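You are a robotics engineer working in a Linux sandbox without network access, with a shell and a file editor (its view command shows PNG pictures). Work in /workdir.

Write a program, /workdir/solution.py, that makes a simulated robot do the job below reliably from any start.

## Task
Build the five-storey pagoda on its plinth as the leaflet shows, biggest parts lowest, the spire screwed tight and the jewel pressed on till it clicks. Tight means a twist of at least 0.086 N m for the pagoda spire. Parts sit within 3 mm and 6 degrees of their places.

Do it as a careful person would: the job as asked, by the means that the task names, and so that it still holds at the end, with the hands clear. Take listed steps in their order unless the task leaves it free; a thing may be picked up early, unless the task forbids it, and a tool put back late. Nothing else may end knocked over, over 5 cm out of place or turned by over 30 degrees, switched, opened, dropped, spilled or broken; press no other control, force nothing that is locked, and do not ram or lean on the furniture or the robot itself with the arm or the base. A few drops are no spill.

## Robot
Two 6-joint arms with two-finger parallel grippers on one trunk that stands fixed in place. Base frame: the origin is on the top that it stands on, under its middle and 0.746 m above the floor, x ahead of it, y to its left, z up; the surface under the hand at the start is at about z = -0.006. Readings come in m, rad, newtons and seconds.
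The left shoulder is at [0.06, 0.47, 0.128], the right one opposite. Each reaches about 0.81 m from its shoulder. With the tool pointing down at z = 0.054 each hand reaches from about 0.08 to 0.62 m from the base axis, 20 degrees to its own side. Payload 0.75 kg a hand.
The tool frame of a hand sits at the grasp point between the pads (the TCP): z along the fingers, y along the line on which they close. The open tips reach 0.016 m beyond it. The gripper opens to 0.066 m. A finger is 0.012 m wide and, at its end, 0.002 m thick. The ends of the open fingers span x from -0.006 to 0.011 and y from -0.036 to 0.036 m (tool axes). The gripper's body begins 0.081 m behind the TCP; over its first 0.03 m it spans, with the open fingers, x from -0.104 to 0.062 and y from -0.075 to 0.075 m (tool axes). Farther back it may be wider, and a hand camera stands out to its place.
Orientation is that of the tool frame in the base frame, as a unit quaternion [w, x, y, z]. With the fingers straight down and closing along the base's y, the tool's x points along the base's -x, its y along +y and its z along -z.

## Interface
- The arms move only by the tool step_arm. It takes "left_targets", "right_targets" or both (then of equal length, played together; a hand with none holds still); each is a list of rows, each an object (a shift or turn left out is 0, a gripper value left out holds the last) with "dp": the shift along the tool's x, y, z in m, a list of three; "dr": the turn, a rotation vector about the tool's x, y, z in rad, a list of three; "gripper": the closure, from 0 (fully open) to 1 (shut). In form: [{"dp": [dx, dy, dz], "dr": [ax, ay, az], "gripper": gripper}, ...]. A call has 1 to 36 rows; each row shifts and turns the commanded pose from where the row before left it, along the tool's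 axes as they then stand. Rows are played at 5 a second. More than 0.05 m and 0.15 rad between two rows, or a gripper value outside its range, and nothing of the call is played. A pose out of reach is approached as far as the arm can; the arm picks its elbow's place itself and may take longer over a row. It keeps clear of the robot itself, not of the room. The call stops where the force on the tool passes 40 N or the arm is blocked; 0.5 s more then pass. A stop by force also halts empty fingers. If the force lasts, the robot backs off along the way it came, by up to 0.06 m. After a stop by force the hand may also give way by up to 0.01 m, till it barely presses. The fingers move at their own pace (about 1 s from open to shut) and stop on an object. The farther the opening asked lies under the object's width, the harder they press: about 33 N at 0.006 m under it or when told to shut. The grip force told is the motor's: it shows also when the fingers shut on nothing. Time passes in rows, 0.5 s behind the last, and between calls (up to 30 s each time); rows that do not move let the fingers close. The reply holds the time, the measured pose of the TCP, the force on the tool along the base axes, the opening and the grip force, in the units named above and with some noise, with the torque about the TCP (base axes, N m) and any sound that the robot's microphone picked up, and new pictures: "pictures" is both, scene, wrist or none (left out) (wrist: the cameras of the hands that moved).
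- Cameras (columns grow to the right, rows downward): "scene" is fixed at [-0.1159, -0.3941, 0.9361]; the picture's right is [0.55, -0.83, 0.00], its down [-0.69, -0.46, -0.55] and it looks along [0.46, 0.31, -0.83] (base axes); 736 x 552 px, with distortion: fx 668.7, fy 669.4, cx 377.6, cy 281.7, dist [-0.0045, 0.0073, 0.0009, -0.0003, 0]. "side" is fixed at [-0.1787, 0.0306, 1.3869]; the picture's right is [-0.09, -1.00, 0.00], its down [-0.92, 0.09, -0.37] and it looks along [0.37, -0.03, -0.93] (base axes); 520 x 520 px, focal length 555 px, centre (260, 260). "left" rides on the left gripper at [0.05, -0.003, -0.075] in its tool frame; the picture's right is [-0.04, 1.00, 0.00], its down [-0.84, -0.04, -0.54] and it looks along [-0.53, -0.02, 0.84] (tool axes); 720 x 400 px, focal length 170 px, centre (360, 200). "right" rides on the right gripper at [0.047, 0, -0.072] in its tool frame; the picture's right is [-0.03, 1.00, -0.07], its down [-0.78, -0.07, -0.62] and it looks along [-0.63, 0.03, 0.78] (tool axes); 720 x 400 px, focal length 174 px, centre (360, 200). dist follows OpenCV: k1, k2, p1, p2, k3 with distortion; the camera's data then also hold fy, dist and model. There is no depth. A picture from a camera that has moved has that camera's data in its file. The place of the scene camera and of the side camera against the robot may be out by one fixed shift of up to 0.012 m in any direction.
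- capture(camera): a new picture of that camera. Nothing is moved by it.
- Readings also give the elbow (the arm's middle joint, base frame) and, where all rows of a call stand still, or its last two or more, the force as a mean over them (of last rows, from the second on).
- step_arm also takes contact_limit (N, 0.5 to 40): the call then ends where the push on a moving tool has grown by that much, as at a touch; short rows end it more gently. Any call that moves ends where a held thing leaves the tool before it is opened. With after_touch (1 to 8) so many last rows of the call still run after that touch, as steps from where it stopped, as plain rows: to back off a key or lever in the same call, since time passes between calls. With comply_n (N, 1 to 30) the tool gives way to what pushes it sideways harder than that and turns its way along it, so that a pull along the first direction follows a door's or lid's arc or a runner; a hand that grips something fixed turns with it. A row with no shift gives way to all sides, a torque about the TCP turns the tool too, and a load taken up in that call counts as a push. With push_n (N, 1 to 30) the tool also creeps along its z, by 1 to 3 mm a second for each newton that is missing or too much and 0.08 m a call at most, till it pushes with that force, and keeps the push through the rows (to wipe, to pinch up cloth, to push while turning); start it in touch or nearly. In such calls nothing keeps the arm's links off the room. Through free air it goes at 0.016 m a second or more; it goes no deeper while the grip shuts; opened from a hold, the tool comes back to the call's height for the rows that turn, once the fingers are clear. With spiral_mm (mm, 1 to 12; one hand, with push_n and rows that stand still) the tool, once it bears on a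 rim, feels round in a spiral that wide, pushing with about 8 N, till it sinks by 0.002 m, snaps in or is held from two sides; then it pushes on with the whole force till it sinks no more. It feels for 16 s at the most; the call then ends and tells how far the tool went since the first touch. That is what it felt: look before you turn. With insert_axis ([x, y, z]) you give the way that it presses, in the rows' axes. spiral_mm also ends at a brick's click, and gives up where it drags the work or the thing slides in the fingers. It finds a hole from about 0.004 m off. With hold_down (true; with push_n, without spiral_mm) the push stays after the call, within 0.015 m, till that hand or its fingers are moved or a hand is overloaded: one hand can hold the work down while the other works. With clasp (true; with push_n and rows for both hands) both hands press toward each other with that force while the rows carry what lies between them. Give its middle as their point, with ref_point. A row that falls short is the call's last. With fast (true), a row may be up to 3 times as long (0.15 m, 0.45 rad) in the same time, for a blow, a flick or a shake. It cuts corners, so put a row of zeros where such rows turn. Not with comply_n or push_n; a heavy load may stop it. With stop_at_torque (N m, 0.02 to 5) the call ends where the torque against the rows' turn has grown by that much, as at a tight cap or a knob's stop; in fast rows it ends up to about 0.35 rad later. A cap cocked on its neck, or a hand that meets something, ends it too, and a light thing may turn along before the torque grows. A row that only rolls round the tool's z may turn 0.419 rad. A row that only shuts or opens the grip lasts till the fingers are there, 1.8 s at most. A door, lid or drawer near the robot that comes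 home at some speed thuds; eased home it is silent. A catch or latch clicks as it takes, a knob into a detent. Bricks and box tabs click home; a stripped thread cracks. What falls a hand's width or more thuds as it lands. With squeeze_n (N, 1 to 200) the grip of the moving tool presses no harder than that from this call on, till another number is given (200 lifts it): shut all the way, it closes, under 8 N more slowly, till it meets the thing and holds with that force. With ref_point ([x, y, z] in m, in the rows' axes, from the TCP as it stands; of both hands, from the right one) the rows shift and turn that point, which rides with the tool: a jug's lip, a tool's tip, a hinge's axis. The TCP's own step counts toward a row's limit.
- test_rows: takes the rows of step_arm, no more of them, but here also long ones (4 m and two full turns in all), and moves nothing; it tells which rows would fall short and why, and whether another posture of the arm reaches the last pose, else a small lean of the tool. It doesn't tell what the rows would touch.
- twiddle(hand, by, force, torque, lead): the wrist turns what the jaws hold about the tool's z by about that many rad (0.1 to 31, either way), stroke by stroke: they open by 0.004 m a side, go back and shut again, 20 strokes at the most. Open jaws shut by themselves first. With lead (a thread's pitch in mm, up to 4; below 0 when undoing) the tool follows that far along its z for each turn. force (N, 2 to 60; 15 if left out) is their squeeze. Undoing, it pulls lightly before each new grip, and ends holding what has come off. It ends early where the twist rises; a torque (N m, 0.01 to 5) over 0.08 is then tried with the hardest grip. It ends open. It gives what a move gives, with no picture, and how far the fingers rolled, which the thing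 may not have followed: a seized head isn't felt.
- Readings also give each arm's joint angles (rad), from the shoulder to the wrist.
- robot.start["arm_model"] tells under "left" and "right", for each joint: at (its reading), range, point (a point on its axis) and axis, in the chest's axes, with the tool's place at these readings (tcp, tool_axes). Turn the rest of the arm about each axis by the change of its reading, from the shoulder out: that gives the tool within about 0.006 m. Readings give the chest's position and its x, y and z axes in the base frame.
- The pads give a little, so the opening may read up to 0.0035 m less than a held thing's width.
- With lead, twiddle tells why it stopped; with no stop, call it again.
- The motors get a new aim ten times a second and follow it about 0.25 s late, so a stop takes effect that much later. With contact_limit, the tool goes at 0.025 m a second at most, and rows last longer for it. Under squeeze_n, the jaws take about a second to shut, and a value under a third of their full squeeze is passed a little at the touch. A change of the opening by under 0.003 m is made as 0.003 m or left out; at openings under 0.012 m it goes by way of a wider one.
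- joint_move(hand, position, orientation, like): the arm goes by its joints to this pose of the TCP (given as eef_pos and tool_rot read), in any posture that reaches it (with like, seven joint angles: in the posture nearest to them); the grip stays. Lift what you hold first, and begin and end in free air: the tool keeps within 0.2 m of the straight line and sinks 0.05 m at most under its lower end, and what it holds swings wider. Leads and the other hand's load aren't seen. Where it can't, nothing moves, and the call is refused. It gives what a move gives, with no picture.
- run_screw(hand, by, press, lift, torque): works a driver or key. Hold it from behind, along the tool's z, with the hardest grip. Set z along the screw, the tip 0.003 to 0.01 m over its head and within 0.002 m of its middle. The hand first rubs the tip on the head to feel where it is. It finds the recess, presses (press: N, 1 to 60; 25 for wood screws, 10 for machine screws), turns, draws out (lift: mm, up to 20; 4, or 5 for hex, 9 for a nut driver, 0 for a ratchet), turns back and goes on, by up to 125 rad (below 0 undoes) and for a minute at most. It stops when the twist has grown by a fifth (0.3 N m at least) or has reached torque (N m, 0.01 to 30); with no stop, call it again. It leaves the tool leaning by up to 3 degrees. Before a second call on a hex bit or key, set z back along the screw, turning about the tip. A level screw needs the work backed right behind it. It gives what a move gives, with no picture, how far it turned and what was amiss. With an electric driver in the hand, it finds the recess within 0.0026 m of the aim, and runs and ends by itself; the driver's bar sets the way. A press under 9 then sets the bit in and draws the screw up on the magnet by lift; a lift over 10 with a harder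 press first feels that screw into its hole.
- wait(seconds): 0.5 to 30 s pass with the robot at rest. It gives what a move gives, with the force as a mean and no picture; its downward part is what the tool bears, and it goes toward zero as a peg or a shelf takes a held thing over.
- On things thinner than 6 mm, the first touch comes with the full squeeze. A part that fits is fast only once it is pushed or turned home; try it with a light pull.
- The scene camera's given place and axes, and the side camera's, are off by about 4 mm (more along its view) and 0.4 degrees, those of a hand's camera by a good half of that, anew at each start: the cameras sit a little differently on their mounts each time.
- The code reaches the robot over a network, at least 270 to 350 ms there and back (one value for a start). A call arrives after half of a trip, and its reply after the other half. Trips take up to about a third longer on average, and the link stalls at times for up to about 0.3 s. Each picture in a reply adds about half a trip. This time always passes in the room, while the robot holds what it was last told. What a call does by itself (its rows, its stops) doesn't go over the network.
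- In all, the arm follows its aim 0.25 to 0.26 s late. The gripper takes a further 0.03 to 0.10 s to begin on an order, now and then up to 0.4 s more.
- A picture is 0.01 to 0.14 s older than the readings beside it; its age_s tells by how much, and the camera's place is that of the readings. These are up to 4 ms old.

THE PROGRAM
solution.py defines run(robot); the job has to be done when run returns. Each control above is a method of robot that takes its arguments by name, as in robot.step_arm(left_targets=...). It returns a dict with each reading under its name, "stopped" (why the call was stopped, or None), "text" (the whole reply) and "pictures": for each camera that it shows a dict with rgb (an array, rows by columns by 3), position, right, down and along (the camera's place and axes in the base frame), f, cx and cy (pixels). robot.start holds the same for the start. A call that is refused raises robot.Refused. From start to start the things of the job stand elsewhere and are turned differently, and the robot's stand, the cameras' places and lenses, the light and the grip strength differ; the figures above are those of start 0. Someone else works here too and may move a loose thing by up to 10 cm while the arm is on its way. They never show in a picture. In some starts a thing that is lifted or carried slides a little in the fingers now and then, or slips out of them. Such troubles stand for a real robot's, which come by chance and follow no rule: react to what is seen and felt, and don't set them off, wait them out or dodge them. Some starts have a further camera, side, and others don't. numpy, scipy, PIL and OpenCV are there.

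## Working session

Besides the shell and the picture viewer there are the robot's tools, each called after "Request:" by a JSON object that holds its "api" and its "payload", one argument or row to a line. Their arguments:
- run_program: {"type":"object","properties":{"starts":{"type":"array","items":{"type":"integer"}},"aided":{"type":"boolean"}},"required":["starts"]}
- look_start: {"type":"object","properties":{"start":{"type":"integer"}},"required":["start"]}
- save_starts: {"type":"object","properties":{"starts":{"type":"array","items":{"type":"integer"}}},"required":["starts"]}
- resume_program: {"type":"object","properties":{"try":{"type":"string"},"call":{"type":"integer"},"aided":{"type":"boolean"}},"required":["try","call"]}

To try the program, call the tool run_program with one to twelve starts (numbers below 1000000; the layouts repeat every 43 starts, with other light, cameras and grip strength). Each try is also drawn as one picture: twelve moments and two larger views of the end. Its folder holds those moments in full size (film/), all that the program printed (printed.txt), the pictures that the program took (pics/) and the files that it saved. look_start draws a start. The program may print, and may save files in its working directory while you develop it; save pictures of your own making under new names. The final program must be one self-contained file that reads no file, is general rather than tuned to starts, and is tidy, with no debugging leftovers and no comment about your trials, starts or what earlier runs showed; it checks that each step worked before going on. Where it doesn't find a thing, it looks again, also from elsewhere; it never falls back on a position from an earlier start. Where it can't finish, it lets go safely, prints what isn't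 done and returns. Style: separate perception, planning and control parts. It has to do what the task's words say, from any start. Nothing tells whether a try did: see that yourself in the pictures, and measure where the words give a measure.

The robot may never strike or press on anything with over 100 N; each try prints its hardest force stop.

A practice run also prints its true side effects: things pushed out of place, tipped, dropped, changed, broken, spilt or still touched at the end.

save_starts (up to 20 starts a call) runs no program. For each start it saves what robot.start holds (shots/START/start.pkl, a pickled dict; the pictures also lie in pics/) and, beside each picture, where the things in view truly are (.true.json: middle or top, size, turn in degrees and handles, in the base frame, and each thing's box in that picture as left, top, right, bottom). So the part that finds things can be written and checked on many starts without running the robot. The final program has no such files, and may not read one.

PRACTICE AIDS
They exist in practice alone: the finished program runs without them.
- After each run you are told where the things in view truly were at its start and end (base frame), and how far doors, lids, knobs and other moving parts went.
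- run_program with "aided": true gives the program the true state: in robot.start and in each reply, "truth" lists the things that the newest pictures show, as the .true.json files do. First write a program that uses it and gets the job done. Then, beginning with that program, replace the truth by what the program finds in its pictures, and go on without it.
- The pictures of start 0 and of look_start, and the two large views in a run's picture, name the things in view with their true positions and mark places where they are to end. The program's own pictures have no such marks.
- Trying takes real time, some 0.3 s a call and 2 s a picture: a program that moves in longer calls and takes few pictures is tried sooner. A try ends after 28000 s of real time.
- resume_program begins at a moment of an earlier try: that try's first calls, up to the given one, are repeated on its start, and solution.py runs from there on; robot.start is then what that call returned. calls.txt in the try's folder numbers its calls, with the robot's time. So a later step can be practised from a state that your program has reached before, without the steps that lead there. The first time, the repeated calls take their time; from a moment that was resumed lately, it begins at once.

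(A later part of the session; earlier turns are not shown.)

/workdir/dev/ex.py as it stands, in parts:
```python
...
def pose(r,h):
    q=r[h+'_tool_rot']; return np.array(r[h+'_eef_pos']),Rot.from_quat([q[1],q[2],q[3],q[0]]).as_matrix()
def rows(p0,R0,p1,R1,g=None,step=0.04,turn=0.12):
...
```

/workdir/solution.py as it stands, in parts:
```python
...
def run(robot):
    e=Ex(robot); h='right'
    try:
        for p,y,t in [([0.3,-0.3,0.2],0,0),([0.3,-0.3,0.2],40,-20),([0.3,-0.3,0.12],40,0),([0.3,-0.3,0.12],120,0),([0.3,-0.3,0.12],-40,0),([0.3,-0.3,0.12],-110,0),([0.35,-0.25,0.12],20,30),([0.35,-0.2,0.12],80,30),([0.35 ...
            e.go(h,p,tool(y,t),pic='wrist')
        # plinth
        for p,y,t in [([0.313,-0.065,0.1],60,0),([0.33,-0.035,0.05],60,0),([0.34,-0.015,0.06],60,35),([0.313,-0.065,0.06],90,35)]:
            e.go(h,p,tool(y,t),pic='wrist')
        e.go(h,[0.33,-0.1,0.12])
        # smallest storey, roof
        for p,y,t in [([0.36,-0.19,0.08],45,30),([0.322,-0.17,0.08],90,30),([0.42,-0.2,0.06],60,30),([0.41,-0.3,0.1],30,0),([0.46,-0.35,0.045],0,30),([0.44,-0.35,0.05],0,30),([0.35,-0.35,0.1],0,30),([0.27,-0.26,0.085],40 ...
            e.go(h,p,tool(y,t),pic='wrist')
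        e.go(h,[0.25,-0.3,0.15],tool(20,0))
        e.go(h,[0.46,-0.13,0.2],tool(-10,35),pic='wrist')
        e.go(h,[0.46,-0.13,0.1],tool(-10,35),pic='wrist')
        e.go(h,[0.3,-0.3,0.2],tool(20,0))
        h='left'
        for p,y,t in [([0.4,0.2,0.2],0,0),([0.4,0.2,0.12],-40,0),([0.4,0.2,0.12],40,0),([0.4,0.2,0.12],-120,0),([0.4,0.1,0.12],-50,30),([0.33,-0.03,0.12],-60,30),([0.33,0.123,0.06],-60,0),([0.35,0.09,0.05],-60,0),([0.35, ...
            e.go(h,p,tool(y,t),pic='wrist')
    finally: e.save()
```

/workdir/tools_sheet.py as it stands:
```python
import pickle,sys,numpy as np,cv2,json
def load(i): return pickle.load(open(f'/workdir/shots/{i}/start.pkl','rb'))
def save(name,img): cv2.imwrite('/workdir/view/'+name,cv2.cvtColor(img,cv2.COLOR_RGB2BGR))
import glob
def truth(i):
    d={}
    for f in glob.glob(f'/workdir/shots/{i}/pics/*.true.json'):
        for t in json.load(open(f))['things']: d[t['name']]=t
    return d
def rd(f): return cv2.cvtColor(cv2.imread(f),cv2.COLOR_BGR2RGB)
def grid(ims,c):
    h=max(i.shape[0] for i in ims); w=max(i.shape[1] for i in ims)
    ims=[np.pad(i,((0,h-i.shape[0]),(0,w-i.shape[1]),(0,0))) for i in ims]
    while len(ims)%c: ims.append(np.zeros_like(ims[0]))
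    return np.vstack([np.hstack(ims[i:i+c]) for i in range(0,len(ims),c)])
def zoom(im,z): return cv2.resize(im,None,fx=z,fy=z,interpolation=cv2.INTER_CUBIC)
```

View /workdir/view/sheet.png

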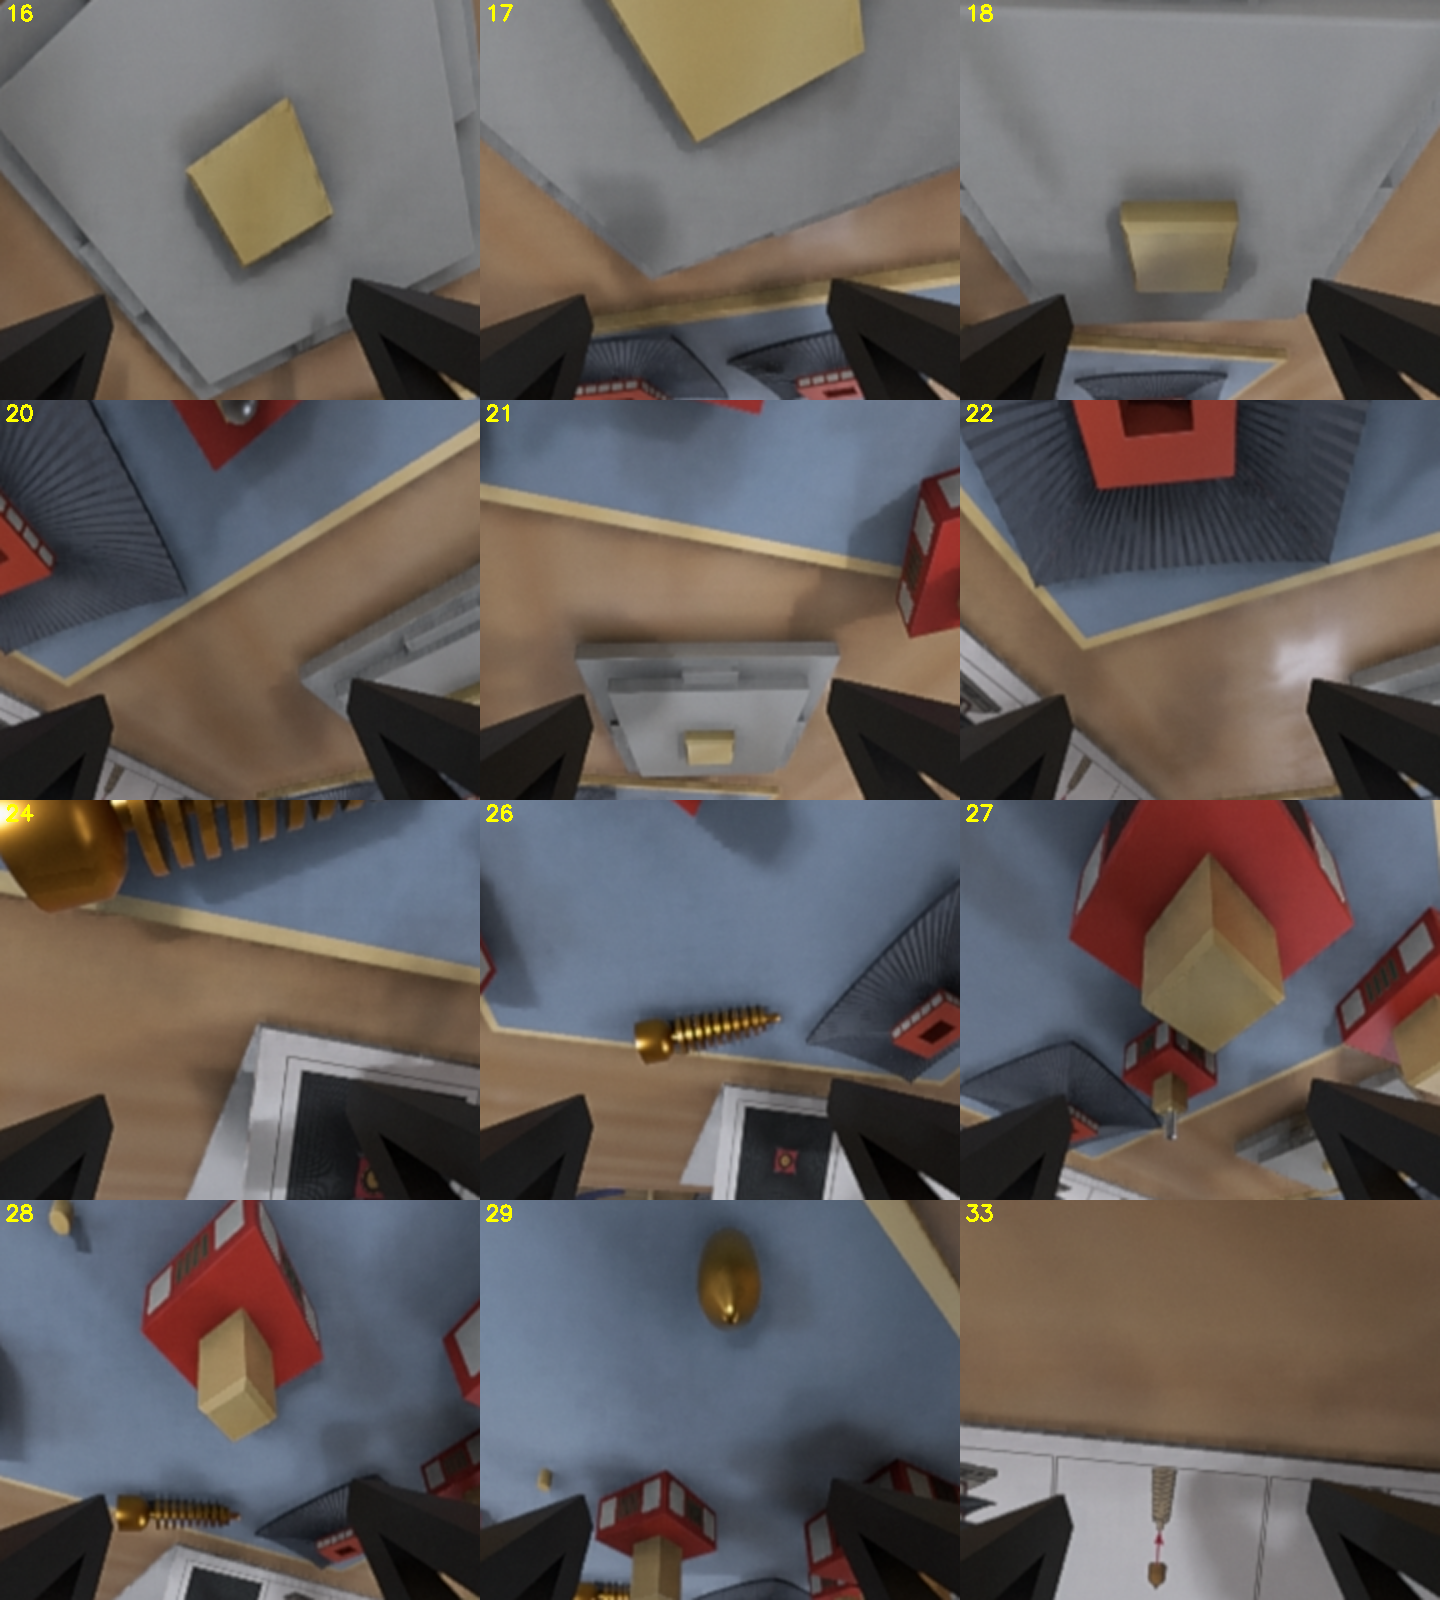

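View /workdir/view/sheet2.png

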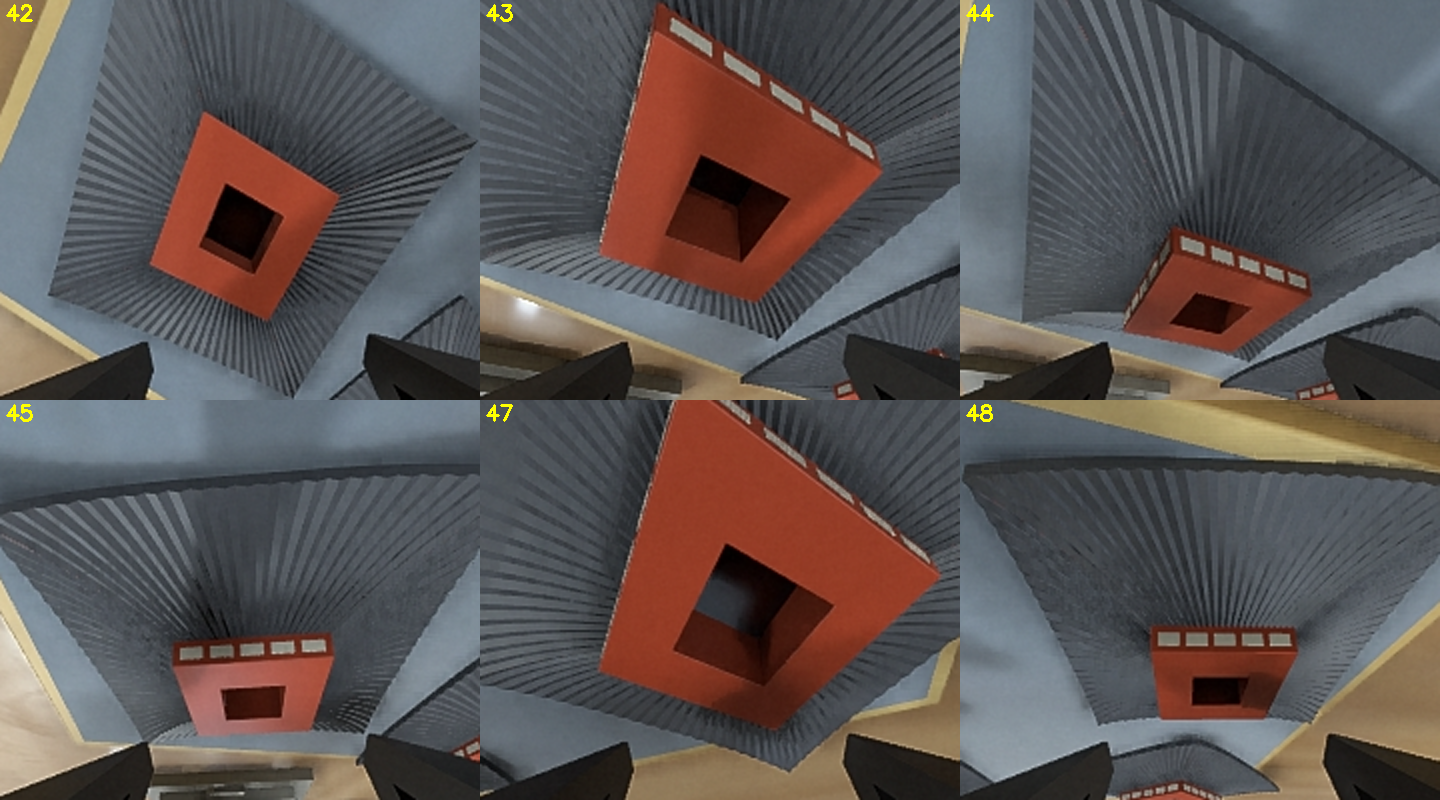

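```bash
cd /workdir
python3 -c "
from tools_sheet import *
L=pickle.load(open('runs/005_start0/log.pkl','rb'))
T=truth(0)
ims=[]
for i in (1,3,4,7,35,36,38,39):
    r=L[i][1]; p=list(r['pictures'].values())[0]; im=p['rgb'].copy()
    R=np.array([p['right'],p['down'],p['along']])
    for t in T.values():
        if 'board' in t['name']: continue
        c=np.array(t['centre']); c[2]=t['foot_top_z'][1] if t['tilt']<45 else c[2]
        q=R@(c-p['position'])
        if q[2]>0: cv2.drawMarker(im,(int(360+p['f']*q[0]/q[2]),int(200+p['f']*q[1]/q[2])),(0,255,0),cv2.MARKER_CROSS,8,1)
    ims.append(im[:280])
save('sheet.png',grid(ims,2))
"
```

```text
(no output)
```

View /workdir/view/sheet.png

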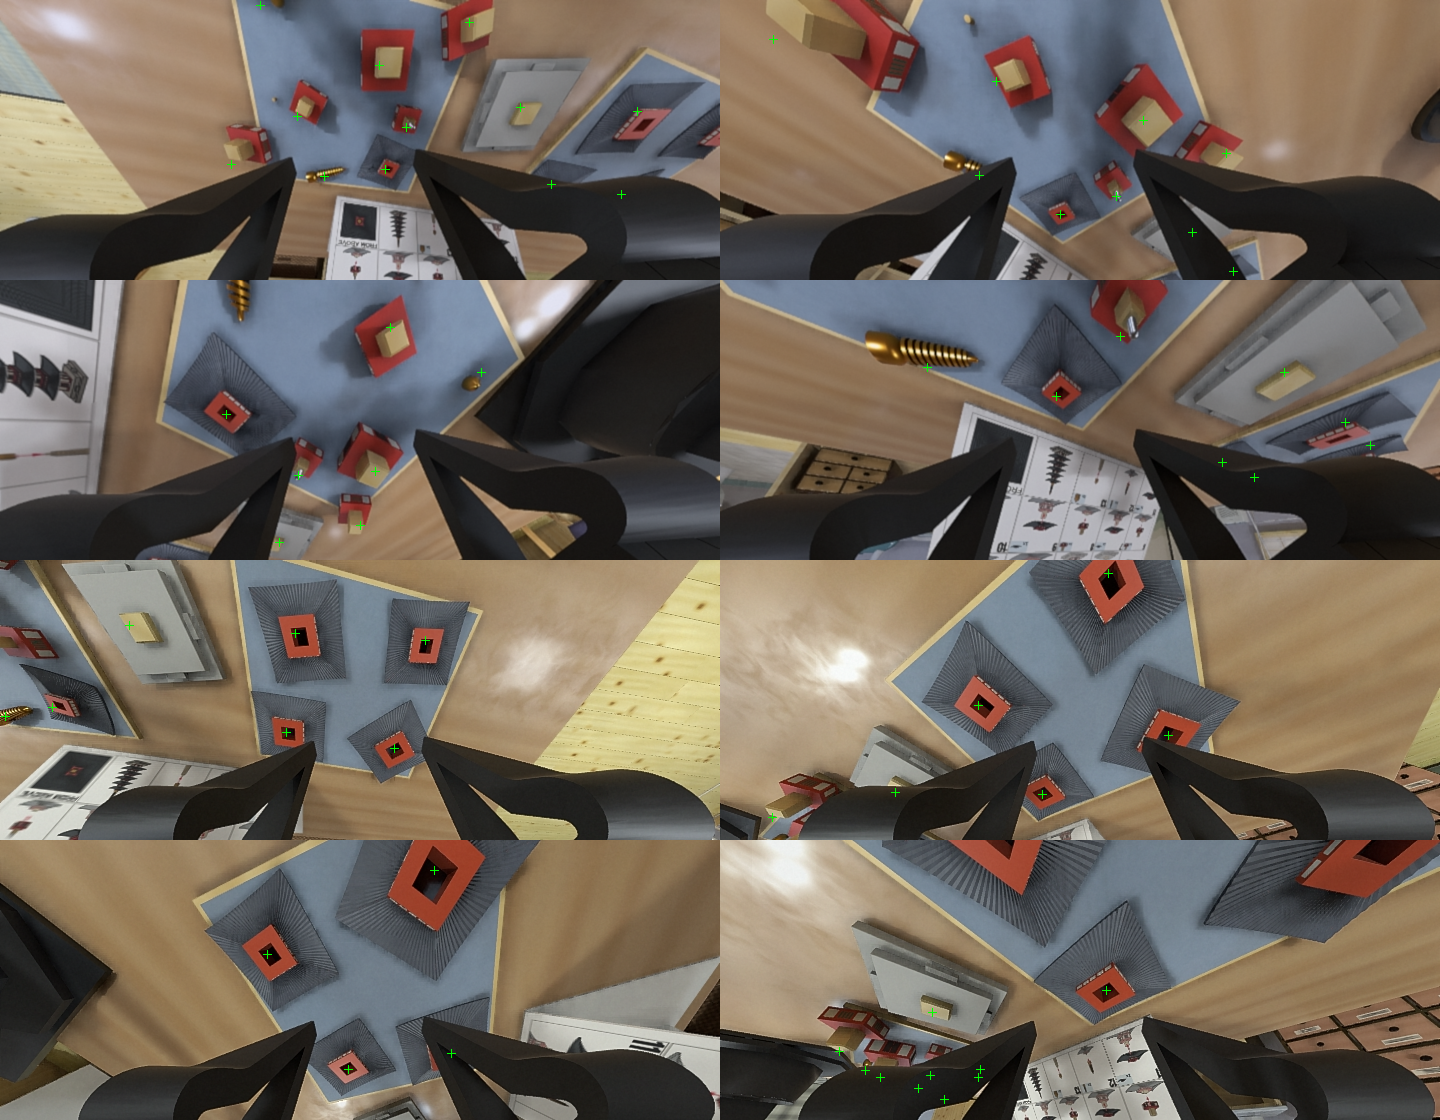

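```bash
cd /workdir; cat > dev/fit0.py <<'E'
import numpy as np, cv2
from scipy.spatial import ConvexHull
from scipy.spatial.transform import Rotation as Rot
RED,WOOD,STONE,TILE,GOLD,STEEL,HAND,NONE=range(8)
def T(R=None,p=(0,0,0)):
    M=np.eye(4); M[:3,3]=p
    if R is not None: M[:3,:3]=R
    return M
def inv(M): return T(M[:3,:3].T,-M[:3,:3].T@M[:3,3])
def ap(M,P): return P@M[:3,:3].T+M[:3,3]
def rv(v): return cv2.Rodrigues(np.asarray(v,float))[0]
def logR(R): return Rot.from_matrix(R).as_rotvec()
def ex(x): return T(rv(x[3:]),x[:3])
class Solid:
    def __init__(s,pts,mat):
        s.V=np.array(pts,float); s.mat=mat
        h=ConvexHull(s.V)
        _,first,face=np.unique(np.round(h.equations[:,:3],4)+0.0,axis=0,return_index=True,return_inverse=True)
        s.planes=h.equations[first]
        E=[]
        for i,nb in enumerate(h.neighbors):
            for k,j in enumerate(nb):
                if face[i]<face[j]: E.append((*np.delete(h.simplices[i],k),face[i],face[j]))
        s.E=np.array(E)
    def hit(s,o,D):
        num=-(s.planes[:,:3]@o+s.planes[:,3]); den=D@s.planes[:,:3].T
        t=num/np.where(np.abs(den)<1e-12,1e-12,den)
        a=np.where(den<0,t,-np.inf).max(1); b=np.where(den>=0,t,np.inf).min(1)
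        return np.where((a<b)&(a>0),a,np.inf)
def square(w,z): return [(x*w/2,y*w/2,z) for x,y in ((1,1),(-1,1),(-1,-1),(1,-1))]
def circle(d,z,n=20): a=np.arange(n)*2*np.pi/n; r=d/2*2/(1+np.cos(np.pi/n)); return [(r*np.cos(x),r*np.sin(x),z) for x in a]
def four(P):
    return [np.array(P,float)@rv([0,0,k*np.pi/2]).T for k in range(4)]
class View:
    def __init__(s,p):
        s.rgb=p['rgb']; s.im=p['rgb'].astype(np.float32); s.f=p['f']; s.c=np.array([p['cx']-0.5,p['cy']-0.5])
        U,_,Vt=np.linalg.svd(np.array([p['right'],p['down'],p['along']]).T)
        s.read=T(U@Vt,p['position']); s.pose=s.read.copy()
    def px(s,Q): return s.c+s.f*Q[...,:2]/Q[...,2:]
    def rays(s,uv): return np.c_[(uv-s.c)/s.f,np.ones(len(uv))]
    def sample(s,uv): return cv2.remap(s.im,uv[...,0].astype(np.float32),uv[...,1].astype(np.float32),cv2.INTER_LINEAR,borderMode=cv2.BORDER_REPLICATE)
def cast(items,D):
    best=np.full(len(D),np.inf); mat=np.full(len(D),NONE)
    for solids,M in items:
        Mi=inv(M); o=Mi[:3,3]; Dl=D@Mi[:3,:3].T
        near=np.linalg.norm(np.cross(Dl,o),axis=1)<0.1*np.linalg.norm(Dl,axis=1)
        if not near.any(): continue
        idx=np.flatnonzero(near)
        for so in solids:
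            t=so.hit(o,Dl[idx]); m=t<best[idx]; best[idx[m]]=t[m]; mat[idx[m]]=so.mat
    return best,mat
def contour(v,solids,M,items,step=2.5,off=1.8):
    o=inv(M)[:3,3]; out=[]
    for k,so in enumerate(solids):
        front=so.planes[:,:3]@o+so.planes[:,3]>0
        for a,b,_,_ in so.E[front[so.E[:,2]]!=front[so.E[:,3]]]:
            Q=ap(M,so.V[[a,b]])
            if Q[:,2].min()<0.01: continue
            u=v.px(Q); d=u[1]-u[0]; L=np.linalg.norm(d); n=min(40,int(L/step+np.random.rand()))
            if n<1: continue
            nn=np.array([d[1],-d[0]])/L
            if nn@(u[0]-v.px(Q.mean(0)*0.99+0.01*ap(M,so.V.mean(0))))<0: nn=-nn
            for t in (np.arange(n)+0.5)/n: out.append((k,a,b,t,*nn,so.mat,*(so.V[a]*(1-t)+so.V[b]*t)))
    if not out: return np.zeros((0,11))
    S=np.array(out); Q=ap(M,S[:,7:10]); uv=v.px(Q); h,w=v.im.shape[:2]
    ok=(uv[:,0]>4)&(uv[:,1]>4)&(uv[:,0]<w-5)&(uv[:,1]<h-5)
    S,Q,uv=S[ok],Q[ok],uv[ok]; N=S[:,4:6]; n=len(S)
    if not n: return np.zeros((0,11))
    t,m=cast(items,v.rays(np.vstack([uv-0.1*N,uv+0.1*N,uv-off*N,uv+off*N]))); t=t.reshape(4,n); m=m.reshape(4,n)
    ok=(m[0]==S[:,6])&(m[2]==S[:,6])&(m[1]!=S[:,6])&(m[3]==m[1])&(t[1]>Q[:,2]-0.002)
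    return np.c_[S,m[1]][ok]
def sig(x): return 1/(1+np.exp(-np.clip(x,-20,20)))
def member(C):
    L=np.log(C+8); r,g,b=L[...,0],L[...,1],L[...,2]
    red=sig((r-2*g+b-0.22)*10)*sig((r-g-0.3)*12)
    wood=sig((g-b-0.2)*14)*sig((0.4-(r-g))*12)*sig((g-3.8)*6)
    sat=np.abs(r-g)+np.abs(g-b)
    stone=sig((0.25-sat)*16)*sig((g-4.0)*8)
    tile=sig((0.33-sat)*10)*sig((4.8-g)*6)
    gold=sig((g-b-0.6)*8)*sig((0.2-(r-2*g+b))*8)
    steel=sig((0.3-sat)*12)
    hand=sig((3.7-L.max(-1))*8)
    return np.stack([red,wood,stone,tile,gold,steel,hand,1-hand],-1)
def search(v,uv,N,mi,mo,L):
    o=np.arange(-L-3,L+3.01,0.5)
    C=v.sample(uv[:,None]+o[None,:,None]*N[:,None])
    P=member(C); i=np.arange(len(uv)); Pi=P[i,:,mi]; Po=P[i,:,mo]
    k=np.arange(6,len(o)-6); G=np.sqrt(C)
    grad=np.linalg.norm(G[:,k+2]-G[:,k-2],axis=2)
    sc=np.sqrt(grad)*(Pi[:,k-3]+Pi[:,k-5])/2*(1-0.8*(Pi[:,k+3]+Pi[:,k+5])/2)*(0.1+0.9*Po[:,k+4])*np.exp(-0.5*(o[k]/(0.9*L))**2)
    j=k[sc.argmax(1)]; q=sc.max(1)
    off=o[j]; w=np.arange(-2.5,2.51,0.5)
    for _ in range(2):
        C=v.sample(uv[:,None]+(off[:,None]+w)[...,None]*N[:,None])
        a=C[:,:3].mean(1); d=C[:,-3:].mean(1)-a; con=np.linalg.norm(d,axis=1)+1e-6
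        f=np.clip(np.einsum('nkc,nc->nk',C[:,2:-2]-a[:,None],d)/con[:,None]**2,-0.2,1.2)
        off=off+np.clip((0.5-f.mean(1))*3.5,-1.5,1.5)
    return off,np.clip(q/0.8,0,1)**2*np.clip((con-8)/25,0,1)
def overlay(v,pts,z=2):
    im=cv2.resize(v.rgb,None,fx=z,fy=z,interpolation=cv2.INTER_CUBIC)
    for uv,col in pts:
        for u in uv:
            x,y=np.round((u+0.5)*z-0.5).astype(int)
            if 0<=x<im.shape[1] and 0<=y<im.shape[0]: im[y:y+1+(z>3),x:x+1+(z>3)]=col
    return im
E
cat > dev/ba0.py <<'E'
import sys; sys.path[:0]=['/workdir','/workdir/dev']
from fit0 import *; from tools_sheet import *
import scipy.sparse as sp
np.set_printoptions(precision=2,suppress=True,linewidth=200)
D=dict(pw0=121,ph0=11,pw1=97,ph1=21,ppw=25,pph=28.7,ch=1.3,chz=2.0,sh0=28,sh=20.5,pl=26.5,pl4=17,stud=5.5,studz=50,cz=12.5,rh=18.6,ez0=1.5,ez1=4,eup=5,eout=3,bw=19.5,bh=14,r0=18,r8=10,z0=21,z8=58)
for i in range(5): D.update({f'sw{i}':53.5-5.6*i,f'pw_{i}':[24,21,18,15,11][i],f'rw{i}':119-9.3*i,f'cw{i}':[52,46,41,35,28][i],f'hw{i}':[25,22,19,16,12][i]})
SZ=['biggest','big','medium','small','smallest']
def shape(name,D):
    if name=='pagoda plinth':
        o=[(square(D['pw0'],0)+square(D['pw0'],D['ph0']),STONE),(square(D['pw1'],D['ph0'])+square(D['pw1'],D['ph1']),STONE),(square(D['ppw'],D['ph1'])+square(D['ppw'],D['pph']-D['chz'])+square(D['ppw']-2*D['ch'],D['pph']),WOOD)]
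    elif 'storey' in name:
        i=SZ.index(name.split()[0]); h=D['sh0'] if i==0 else D['sh']; w=D[f'sw{i}']; p=D[f'pw_{i}']; top=h+(D['pl4'] if i==4 else D['pl'])
        o=[(square(w,0)+square(w,h),RED),(square(p,h)+square(p,top-D['chz'])+square(p-2*D['ch'],top),WOOD)]
        if i==4: o.append((circle(D['stud'],top,10)+circle(D['stud'],D['studz'],10),STEEL))
    else:
        i=SZ.index(name.split()[0]); c=D[f'cw{i}']/2; h=D[f'hw{i}']/2; w=D[f'rw{i}']/2
        o=[(square(2*c,D['cz'])+square(2*c,D['rh']),RED)]
        U=[-1,-0.75,-0.4,0.4,0.75,1]
        for a,b in zip(U,U[1:]):
            P=[]
            for u in (a,b):
                r=w-D['eout']*(1-abs(u)**3); up=D['eup']*abs(u)**3
                P+=[(r,r*u,D['ez0']+up),(r,r*u,D['ez1']+up),(c,c*u,D['cz']-1),(c,c*u,1)]
            o+=[(q,TILE) for q in four(P)]
    return [(np.array(p)/1000,m) for p,m in o]
if __name__=='__main__':
    TR=truth(0); names=[n for n in TR if n.endswith(('storey','roof','plinth'))]
    O={n:T(rv([0,0,np.radians(TR[n]['yaw'])]),[*TR[n]['centre'][:2],(TR[n]['foot_top_z'][0]+TR[n]['centre'][2]-TR[n]['size'][2]/2)/2]) for n in names if TR[n]['tilt']==0}
    names=list(O); O0={n:m.copy() for n,m in O.items()}
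    L=pickle.load(open('/workdir/runs/005_start0/log.pkl','rb'))
    V=[]
    for i,(tag,r) in enumerate(L):
        for c,p in r['pictures'].items():
            if c in('left','right'):
                v=View(p); v.i=i; v.h=c; v.r=r; V.append(v)
    S={n:[Solid(*x) for x in shape(n,D)] for n in names}
    # coarse: red overlap search about the tcp
    from scipy.optimize import minimize
    last={'left':np.zeros(6),'right':np.zeros(6)}
    for v in V:
        red=member(v.im)[...,RED].astype(np.float32); tcp=np.array(v.r[v.h+'_eef_pos'])
        def P(x): return T(None,tcp+x[:3]*0.003)@T(rv(x[3:]*0.02))@T(None,-tcp)@v.read
        def cost(x,img,sg):
            m=np.zeros((200,360),np.uint8); Ci=inv(P(x))
            for n in names:
                for k,val in ((0,255),(1,0)):
                    if n=='pagoda plinth' or (k==1 and 'roof' in n): continue
                    Q=ap(Ci@O[n],S[n][k].V)
                    if Q[:,2].min()>0.01: cv2.fillConvexPoly(m,cv2.convexHull(((v.px(Q)-0.5)*8).astype(np.int32)),val,cv2.LINE_AA,4)
            return ((cv2.GaussianBlur(m.astype(np.float32)/255,(0,0),sg)-img)**2).sum()+0.3*(x**2).sum()
        x=last[v.h].copy(); sm=cv2.resize(red,(360,200),interpolation=cv2.INTER_AREA)
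        for sg in (4,1.5):
            x=minimize(cost,x,args=(cv2.GaussianBlur(sm,(0,0),sg),sg),method='Powell',options=dict(xtol=0.05,ftol=0.01,maxfev=500)).x
        v.pose=P(x); last[v.h]=0.5*x; print(v.i,v.h,x,flush=True)
    pickle.dump((V,O,O0,D),open('/workdir/dev/ba0.pkl','wb'))
E
time python3 dev/ba0.py
```

```text
0 right [ 0.08 -2.32 -4.1  -0.51  0.51  2.03]
0 left [-0.67  1.49  3.11 -0.07 -0.12  0.29]
1 right [ 2.01 -2.67 -1.83 -0.66  0.81  2.29]
2 right [ 2.45 -1.9   0.85 -0.68  1.36  2.23]
3 right [ 1.28 -2.17 -1.36 -0.35  0.16  3.1 ]
4 right [ 1.33 -0.89 -1.01 -0.68  0.01  2.56]
5 right [ 0.01 -1.78 -0.18 -0.94 -0.17  2.4 ]
6 right [ 0.36 -1.03 -0.46 -1.38  0.46  2.54]
7 right [ 1.09 -0.98  0.16 -1.93 -0.57  2.95]
8 right [ 0.18 -0.05 -1.18 -0.72 -1.02  3.56]
9 right [ 1.47 -1.94 -0.51 -0.52 -0.52  3.86]
10 right [ 0.5  -2.2   1.13 -1.16  0.25  2.9 ]
11 right [ 1.46  0.1   0.78 -1.33  0.06  2.26]
12 right [ 0.11 -4.91  0.66  0.24  0.29  3.13]
13 right [ 0.53 -2.96 -0.75 -0.5  -0.99  1.45]
14 right [-0.51 -2.1  -2.21 -1.05 -0.57  0.85]
15 right [-1.46 -1.18  0.27 -0.85 -0.4   0.91]
16 right [-0.63 -2.28 -0.32 -0.4  -0.82  1.83]
17 right [-2.97 -4.28 -0.45 -0.3  -1.76  2.29]
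18 right [-1.32 -4.58 -1.99  1.79 -0.91 -0.32]
20 right [ 0.81 -0.44  0.22 -1.54  1.23  2.88]
21 right [ 0.61 -0.    1.   -2.81 -2.26  2.8 ]
22 right [-0.01  0.18  0.58 -1.88 -0.98  2.  ]
23 right [-0.19 -4.24 -0.    3.56 -3.52  2.85]
24 right [ 0.3  -3.4  -2.05  2.14  0.38  1.89]
25 right [-0.46 -3.37 -1.11  1.11 -0.26  1.85]
26 right [ 1.21 -0.63 -0.74 -1.98  0.04  2.19]
27 right [ 0.99 -0.45 -0.54 -2.25 -0.25  3.65]
28 right [-0.19 -0.75 -0.39 -2.23 -0.9   1.89]
29 right [-11.74 -14.51   6.17  -3.07  -1.46  17.71]
30 right [-12.29 -12.64   4.45  -3.77  -2.25  14.46]
32 right [ 0.  0. -0. -0.  0. -0.]
33 right [-0. -0. -0.  0.  0.  0.]
35 left [-1.88 -0.55  1.28 -0.12 -0.18  0.58]
36 left [-2.02  0.58  1.12 -0.49 -1.15  0.55]
37 left [-1.16 -0.81  0.57 -0.29 -0.49  0.59]
38 left [-0.08  0.68  1.22  0.13 -0.31  0.86]
39 left [-1.47  0.6   0.34 -0.19 -0.2   0.61]
40 left [-2.11  1.2   0.17 -0.1  -0.22  0.36]
41 left [-2.    3.89  3.17 -5.7  -0.28 -1.17]
42 left [-1.07  3.33  5.56 -7.29  0.52  0.02]
43 left [-1.39  2.62  2.16 -3.5  -0.63  0.39]
44 left [-1.66  3.07  0.56 -3.   -1.   -0.42]
45 left [-0.31  3.31  0.86  0.44  0.15  0.94]
46 left [-3.86  0.93  1.46 -1.59 -7.33  2.93]
47 left [-2.31  0.97  1.74 -0.71 -2.62  0.85]
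48 left [-3.21  0.17  0.08 -0.41 -0.25  1.79]
real	0m7.088s
user	0m6.429s
sys	0m0.806s
```

```bash
cd /workdir; cat > dev/ba1.py <<'E'
from ba0 import *
V,O,O0,Dp=pickle.load(open('/workdir/dev/'+sys.argv[1],'rb')); D0=dict(D); D.update(Dp)
V=[v for v in V if v.i not in (32,33)]
names=list(O); keys=list(D)
if sys.argv[1]=='ba0.pkl':
  for v in V:
    if v.i in (29,30,23,24,25,17,18,41,42,43,44,46,47):
        x=np.array([0.5,-1.5,-0.5,-1.2,-0.3,2.5]) if v.h=='right' else np.array([-1.8,0.8,0.6,-0.2,-0.3,0.6]); tcp=np.array(v.r[v.h+'_eef_pos'])
        v.pose=T(None,tcp+x[:3]*0.003)@T(rv(x[3:]*0.02))@T(None,-tcp)@v.read
for v in V:
    v.dark=cv2.dilate(cv2.morphologyEx((v.im.max(2)<48).astype(np.uint8),cv2.MORPH_OPEN,np.ones((5,5))),np.ones((7,7)))
    n,lab=cv2.connectedComponents(v.dark); v.dark=np.isin(lab,[l for l in np.unique(lab[330:]) if l]); v.dark[235:]=1; v.dark[185:,:250]=1;v.dark[175:,480:]=1
nv,no=len(V),len(names)
for it,L in enumerate(eval(sys.argv[2])):
    sh={n:shape(n,D) for n in names}
    S={n:[Solid(*x) for x in sh[n]] for n in names}
    dV={}
    for n in names:
        base=np.vstack([p for p,_ in sh[n]]); st=np.cumsum([0]+[len(p) for p,_ in sh[n]])
        dV[n]=(st,np.stack([np.vstack([p for p,_ in shape(n,{**D,k:D[k]+1})])-base for k in keys],-1))
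    n_=6*nv+6*no+len(keys)+2; H=np.zeros((n_,n_)); g=np.zeros(n_); allr=[]
    for vi,v in enumerate(V):
        Ci=inv(v.pose); items=[(S[n],Ci@O[n]) for n in names]; v.pts=[]; v.res=[]
        for oi,n in enumerate(names):
            M=items[oi][1]; C=contour(v,S[n],M,items)
            if not len(C): continue
            Q=ap(M,C[:,7:10]); uv=v.px(Q); ok=~v.dark[uv[:,1].astype(int),uv[:,0].astype(int)]; C,Q,uv=C[ok],Q[ok],uv[ok]
            if len(C)<5: continue
            N=C[:,4:6]; off,w=search(v,uv,N,C[:,6].astype(int),C[:,10].astype(int),L)
            v.pts+=[(uv,(0,255,0)),((uv+off[:,None]*N)[w>0.3],(255,255,255))]
            allr+=list(off[w>0.3]); v.res+=list(off[w>0.3]); w=w/(1+(off/(L/4))**2)
            a=np.c_[N,-(N*Q[:,:2]).sum(1)/Q[:,2]]*v.f/Q[:,2:]
            al=a@M[:3,:3]; st,dv=dV[n]; k=st[C[:,0].astype(int)]
            dP=dv[k+C[:,1].astype(int)]*(1-C[:,3,None,None])+dv[k+C[:,2].astype(int)]*C[:,3,None,None]
            jf=(N*(uv-v.c)).sum(1)/v.f
            J=np.c_[-a,-np.cross(Q,a),al,np.cross(C[:,7:10],al),np.einsum('nc,nck->nk',al,dP),jf*(v.h=='left'),jf*(v.h=='right')]
            ix=np.r_[6*vi:6*vi+6,6*nv+6*oi:6*nv+6*oi+6,6*nv+6*no:n_]
            H[np.ix_(ix,ix)]+=J.T@(J*w[:,None]); g[ix]+=J.T@(w*off)
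        ix=np.arange(6*vi,6*vi+6); H[ix,ix]+=1/np.array([.002]*3+[.01]*3)**2
    for oi,n in enumerate(names):
        ix=np.arange(6)+6*nv+6*oi; E=inv(O[n])@O0[n]; W=1/np.array([.0003]*3+[.0003,.0003,.005])**2*4
        H[ix,ix]+=W; g[ix]+=W*np.r_[E[:3,3],logR(E[:3,:3])]
    ix=np.arange(6*nv+6*no,n_); H[ix,ix]+=2 if it>1 else 100
    if L>2: H[-2:,-2:]+=np.eye(2)*1e6
    x=np.linalg.solve(H,g)
    for vi,v in enumerate(V): v.pose=v.pose@ex(x[6*vi:6*vi+6]); v.f+=x[-2 if v.h=='left' else -1]
    for oi,n in enumerate(names): O[n]=O[n]@ex(x[6*nv+6*oi:][:6])
    for k,d in zip(keys,x[ix]): D[k]+=d
    D['chz']=max(D['chz'],0.5);D['ch']=max(D['ch'],0.3);D['ez1']=max(D['ez1'],D['ez0']+0.5)
    print(it,L,len(allr),np.median(np.abs(allr)),V[0].f,V[1].f,flush=True)
print({k:round(float(v),2) for k,v in D.items()})
for n in names: print(n,(O[n][:3,3]*1000),((O[n]-O0[n])[:3,3]*1000))
for v in V:
    E=v.pose@inv(v.read); tcp=np.array(v.r[v.h+'_eef_pos'])
    print(v.i,v.h,len(v.res),round(np.median(np.abs(v.res)),2),(ap(E,tcp)-tcp)*1000,np.degrees(logR(E[:3,:3])))
save('sheet.png',grid([overlay(v,v.pts)[:500,360:1080] for v in V if v.i in (3,12,27,28,44,48)],2))
pickle.dump((V,O,O0,D),open('/workdir/dev/ba1.pkl','wb'))
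E
time python3 dev/ba1.py ba0.pkl "[10,10,8,8,6,6,4,4,3,2,2,2]"
```

```text
0 10 20151 1.8497112691402435 174.29995162548457 169.60001981836416
1 10 21223 0.6566448360681534 174.29989589022466 169.6000486778042
2 8 21301 0.3820173442363739 174.29985388277785 169.60007429560008
3 8 21271 0.3031858950853348 174.29981091698156 169.6000930578762
4 6 21072 0.2802388370037079 174.29977835459184 169.60010518395404
5 6 21166 0.262595534324646 174.29974767696228 169.6001138875305
6 4 20720 0.24498000741004944 174.299726256122 169.60011977849337
7 4 20725 0.22855541110038757 174.2997063869827 169.60012626158405
8 3 20443 0.21530723571777344 174.29969054322962 169.60013068527343
9 2 20185 0.19559656083583832 174.06176407076458 169.665217138247
10 2 20223 0.18980564177036285 173.96889659997018 169.68359639419066
11 2 20249 0.18751263618469238 173.9269255205273 169.72861120476233
{'pw0': 119.95, 'ph0': 9.31, 'pw1': 96.95, 'ph1': 18.37, 'ppw': 27.22, 'pph': 27.38, 'ch': 1.25, 'chz': 2.19, 'sh0': 27.57, 'sh': 19.83, 'pl': 27.01, 'pl4': 17.0, 'stud': 4.43, 'studz': 48.92, 'cz': 10.92, 'rh': 17.42, 'ez0': -1.03, 'ez1': 1.82, 'eup': 3.68, 'eout': -0.09, 'bw': 19.5, 'bh': 14.0, 'r0': 18.0, 'r8': 10.0, 'z0': 21.0, 'z8': 58.0, 'sw0': 53.49, 'pw_0': 24.2, 'rw0': 119.08, 'cw0': 52.0, 'hw0': 25.0, 'sw1': 47.9, 'pw_1': 21.0, 'rw1': 110.33, 'cw1': 46.31, 'hw1': 22.0, 'sw2': 42.4, 'pw_2': 17.68, 'rw2': 100.43, 'cw2': 40.9, 'hw2': 19.0, 'sw3': 36.7, 'pw_3': 14.43, 'rw3': 91.24, 'cw3': 35.39, 'hw3': 16.0, 'sw4': 31.19, 'pw_4': 11.2, 'rw4': 82.24, 'cw4': 26.25, 'hw4': 12.0}
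pagoda plinth [313.13 -64.78  -5.55] [0.13 0.22 0.7 ]
biggest pagoda storey [ 258.53 -267.73    0.83] [0.53 0.27 0.08]
biggest pagoda roof [490.8  250.98   1.58] [-0.2  -0.02 -0.17]
big pagoda roof [453.04  76.73   1.6 ] [ 0.04 -0.27 -0.15]
medium pagoda storey [ 229.12 -180.9     0.87] [ 0.12  0.1  -0.38]
medium pagoda roof [327.87 123.06   1.74] [-0.13  0.06 -0.01]
small pagoda storey [ 301.67 -363.33    1.14] [-0.33 -0.33 -0.11]
small pagoda roof [342.1  278.14   1.79] [0.1  0.14 0.04]
smallest pagoda storey [ 321.72 -230.08    0.73] [-0.28 -0.08 -0.27]
smallest pagoda roof [ 398.03 -247.08    1.05] [ 0.03 -0.08  0.3 ]
0 right 712 0.18 [ 1.02 -2.97 -0.52] [-1.6   0.85  2.13]
0 left 492 0.16 [-2.95 -1.19  2.58] [-0.2   0.08  0.74]
1 right 842 0.16 [ 3.72 -4.67 -1.62] [-1.55 -0.1   2.62]
2 right 281 0.17 [ 4.32 -2.46 -1.08] [-1.43  0.37  2.56]
3 right 489 0.15 [ 3.92 -3.21 -1.35] [-1.52  0.06  3.12]
4 right 467 0.19 [ 3.17 -0.86 -1.59] [-1.45 -0.11  2.99]
5 right 452 0.17 [ 1.34 -4.32 -1.36] [-1.54 -0.12  3.11]
6 right 356 0.2 [-0.11 -2.99 -1.32] [-1.38 -0.02  3.06]
7 right 678 0.16 [ 3.6  -2.   -1.13] [-2.26 -0.73  2.72]
8 right 640 0.18 [ 0.92 -0.11 -3.03] [-1.36 -0.83  3.29]
9 right 239 0.22 [ 3.69 -4.58  0.2 ] [-1.56 -0.54  3.12]
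10 right 227 0.19 [ 5.46 -3.54 -1.14] [-1.51 -0.41  3.08]
11 right 396 0.18 [ 4.22 -2.65 -0.86] [-1.17 -0.73  2.77]
12 right 367 0.18 [ 2.78 -0.68 -1.29] [-1.72 -1.38  2.74]
13 right 384 0.15 [ 3.59 -1.31 -1.2 ] [-1.85 -1.54  2.1 ]
14 right 341 0.13 [ 2.14  0.16 -2.44] [-2.26 -1.77  2.04]
15 right 282 0.35 [ 2.77 -2.54 -0.83] [-0.99 -1.48  1.83]
16 right 198 0.18 [ 4.18 -1.3  -0.94] [-1.47 -0.23  2.79]
17 right 379 0.15 [ 1.24  0.71 -1.85] [-1.5  -1.38  3.07]
18 right 326 0.15 [-0.63  0.94 -2.51] [-0.73 -1.04  3.48]
20 right 491 0.17 [ 1.56 -0.14 -2.47] [-1.84 -0.88  3.17]
21 right 515 0.18 [ 0.17  0.41 -3.01] [-1.02 -0.79  3.51]
22 right 336 0.18 [ 0.08  1.24 -2.77] [-1.6  -0.79  3.39]
23 right 390 0.19 [ 2.74 -2.56 -1.35] [-1.63  0.29  3.09]
24 right 105 0.51 [ 3.74 -1.18 -8.57] [0.42 0.22 3.47]
25 right 220 0.23 [ 1.84 -1.46 -0.34] [-2.67  0.08  2.94]
26 right 456 0.19 [ 3.23 -2.19 -0.89] [-2.48 -0.13  2.77]
27 right 600 0.17 [ 3.23 -1.08 -1.57] [-2.1  -0.88  3.05]
28 right 491 0.21 [ 2.91 -1.06 -2.05] [-2.37 -0.05  3.19]
29 right 212 0.25 [ 4.2  -1.58 -1.74] [-2.28 -0.41  3.12]
30 right 213 0.19 [ 3.96 -1.31 -1.3 ] [-2.49 -0.46  2.92]
35 left 908 0.19 [-3.08 -0.99  1.96] [-0.34  0.58  0.68]
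36 left 499 0.24 [-3.23  0.78  1.84] [-0.13  0.27  0.83]
37 left 535 0.2 [-1.82 -2.36  1.83] [-0.55  0.52  0.85]
38 left 558 0.2 [-0.08  2.59  1.89] [-0.22 -0.17  0.79]
39 left 673 0.19 [-3.24  2.84  0.51] [-0.3   0.45  0.84]
40 left 501 0.15 [-3.35  2.84  0.38] [-0.26  0.41  0.85]
41 left 418 0.18 [-2.77  1.75  1.89] [-0.06  0.25  0.85]
42 left 499 0.14 [-2.59  1.6   1.72] [-0.07  0.29  0.86]
43 left 509 0.24 [-2.03  3.85  0.38] [-0.09  0.48  0.98]
44 left 464 0.27 [-3.01  4.64  0.77] [0.04 0.68 0.91]
45 left 442 0.5 [0.02 8.52 0.19] [-0.09  0.26  0.29]
46 left 504 0.16 [-2.87  0.6   1.85] [-0.16  0.23  0.85]
47 left 443 0.2 [-3.98  2.03  0.47] [-0.33  0.29  0.91]
48 left 719 0.21 [-5.41 -0.11 -1.1 ] [-0.51  0.66  0.74]
real	0m57.059s
user	1m10.025s
sys	0m0.498s
```

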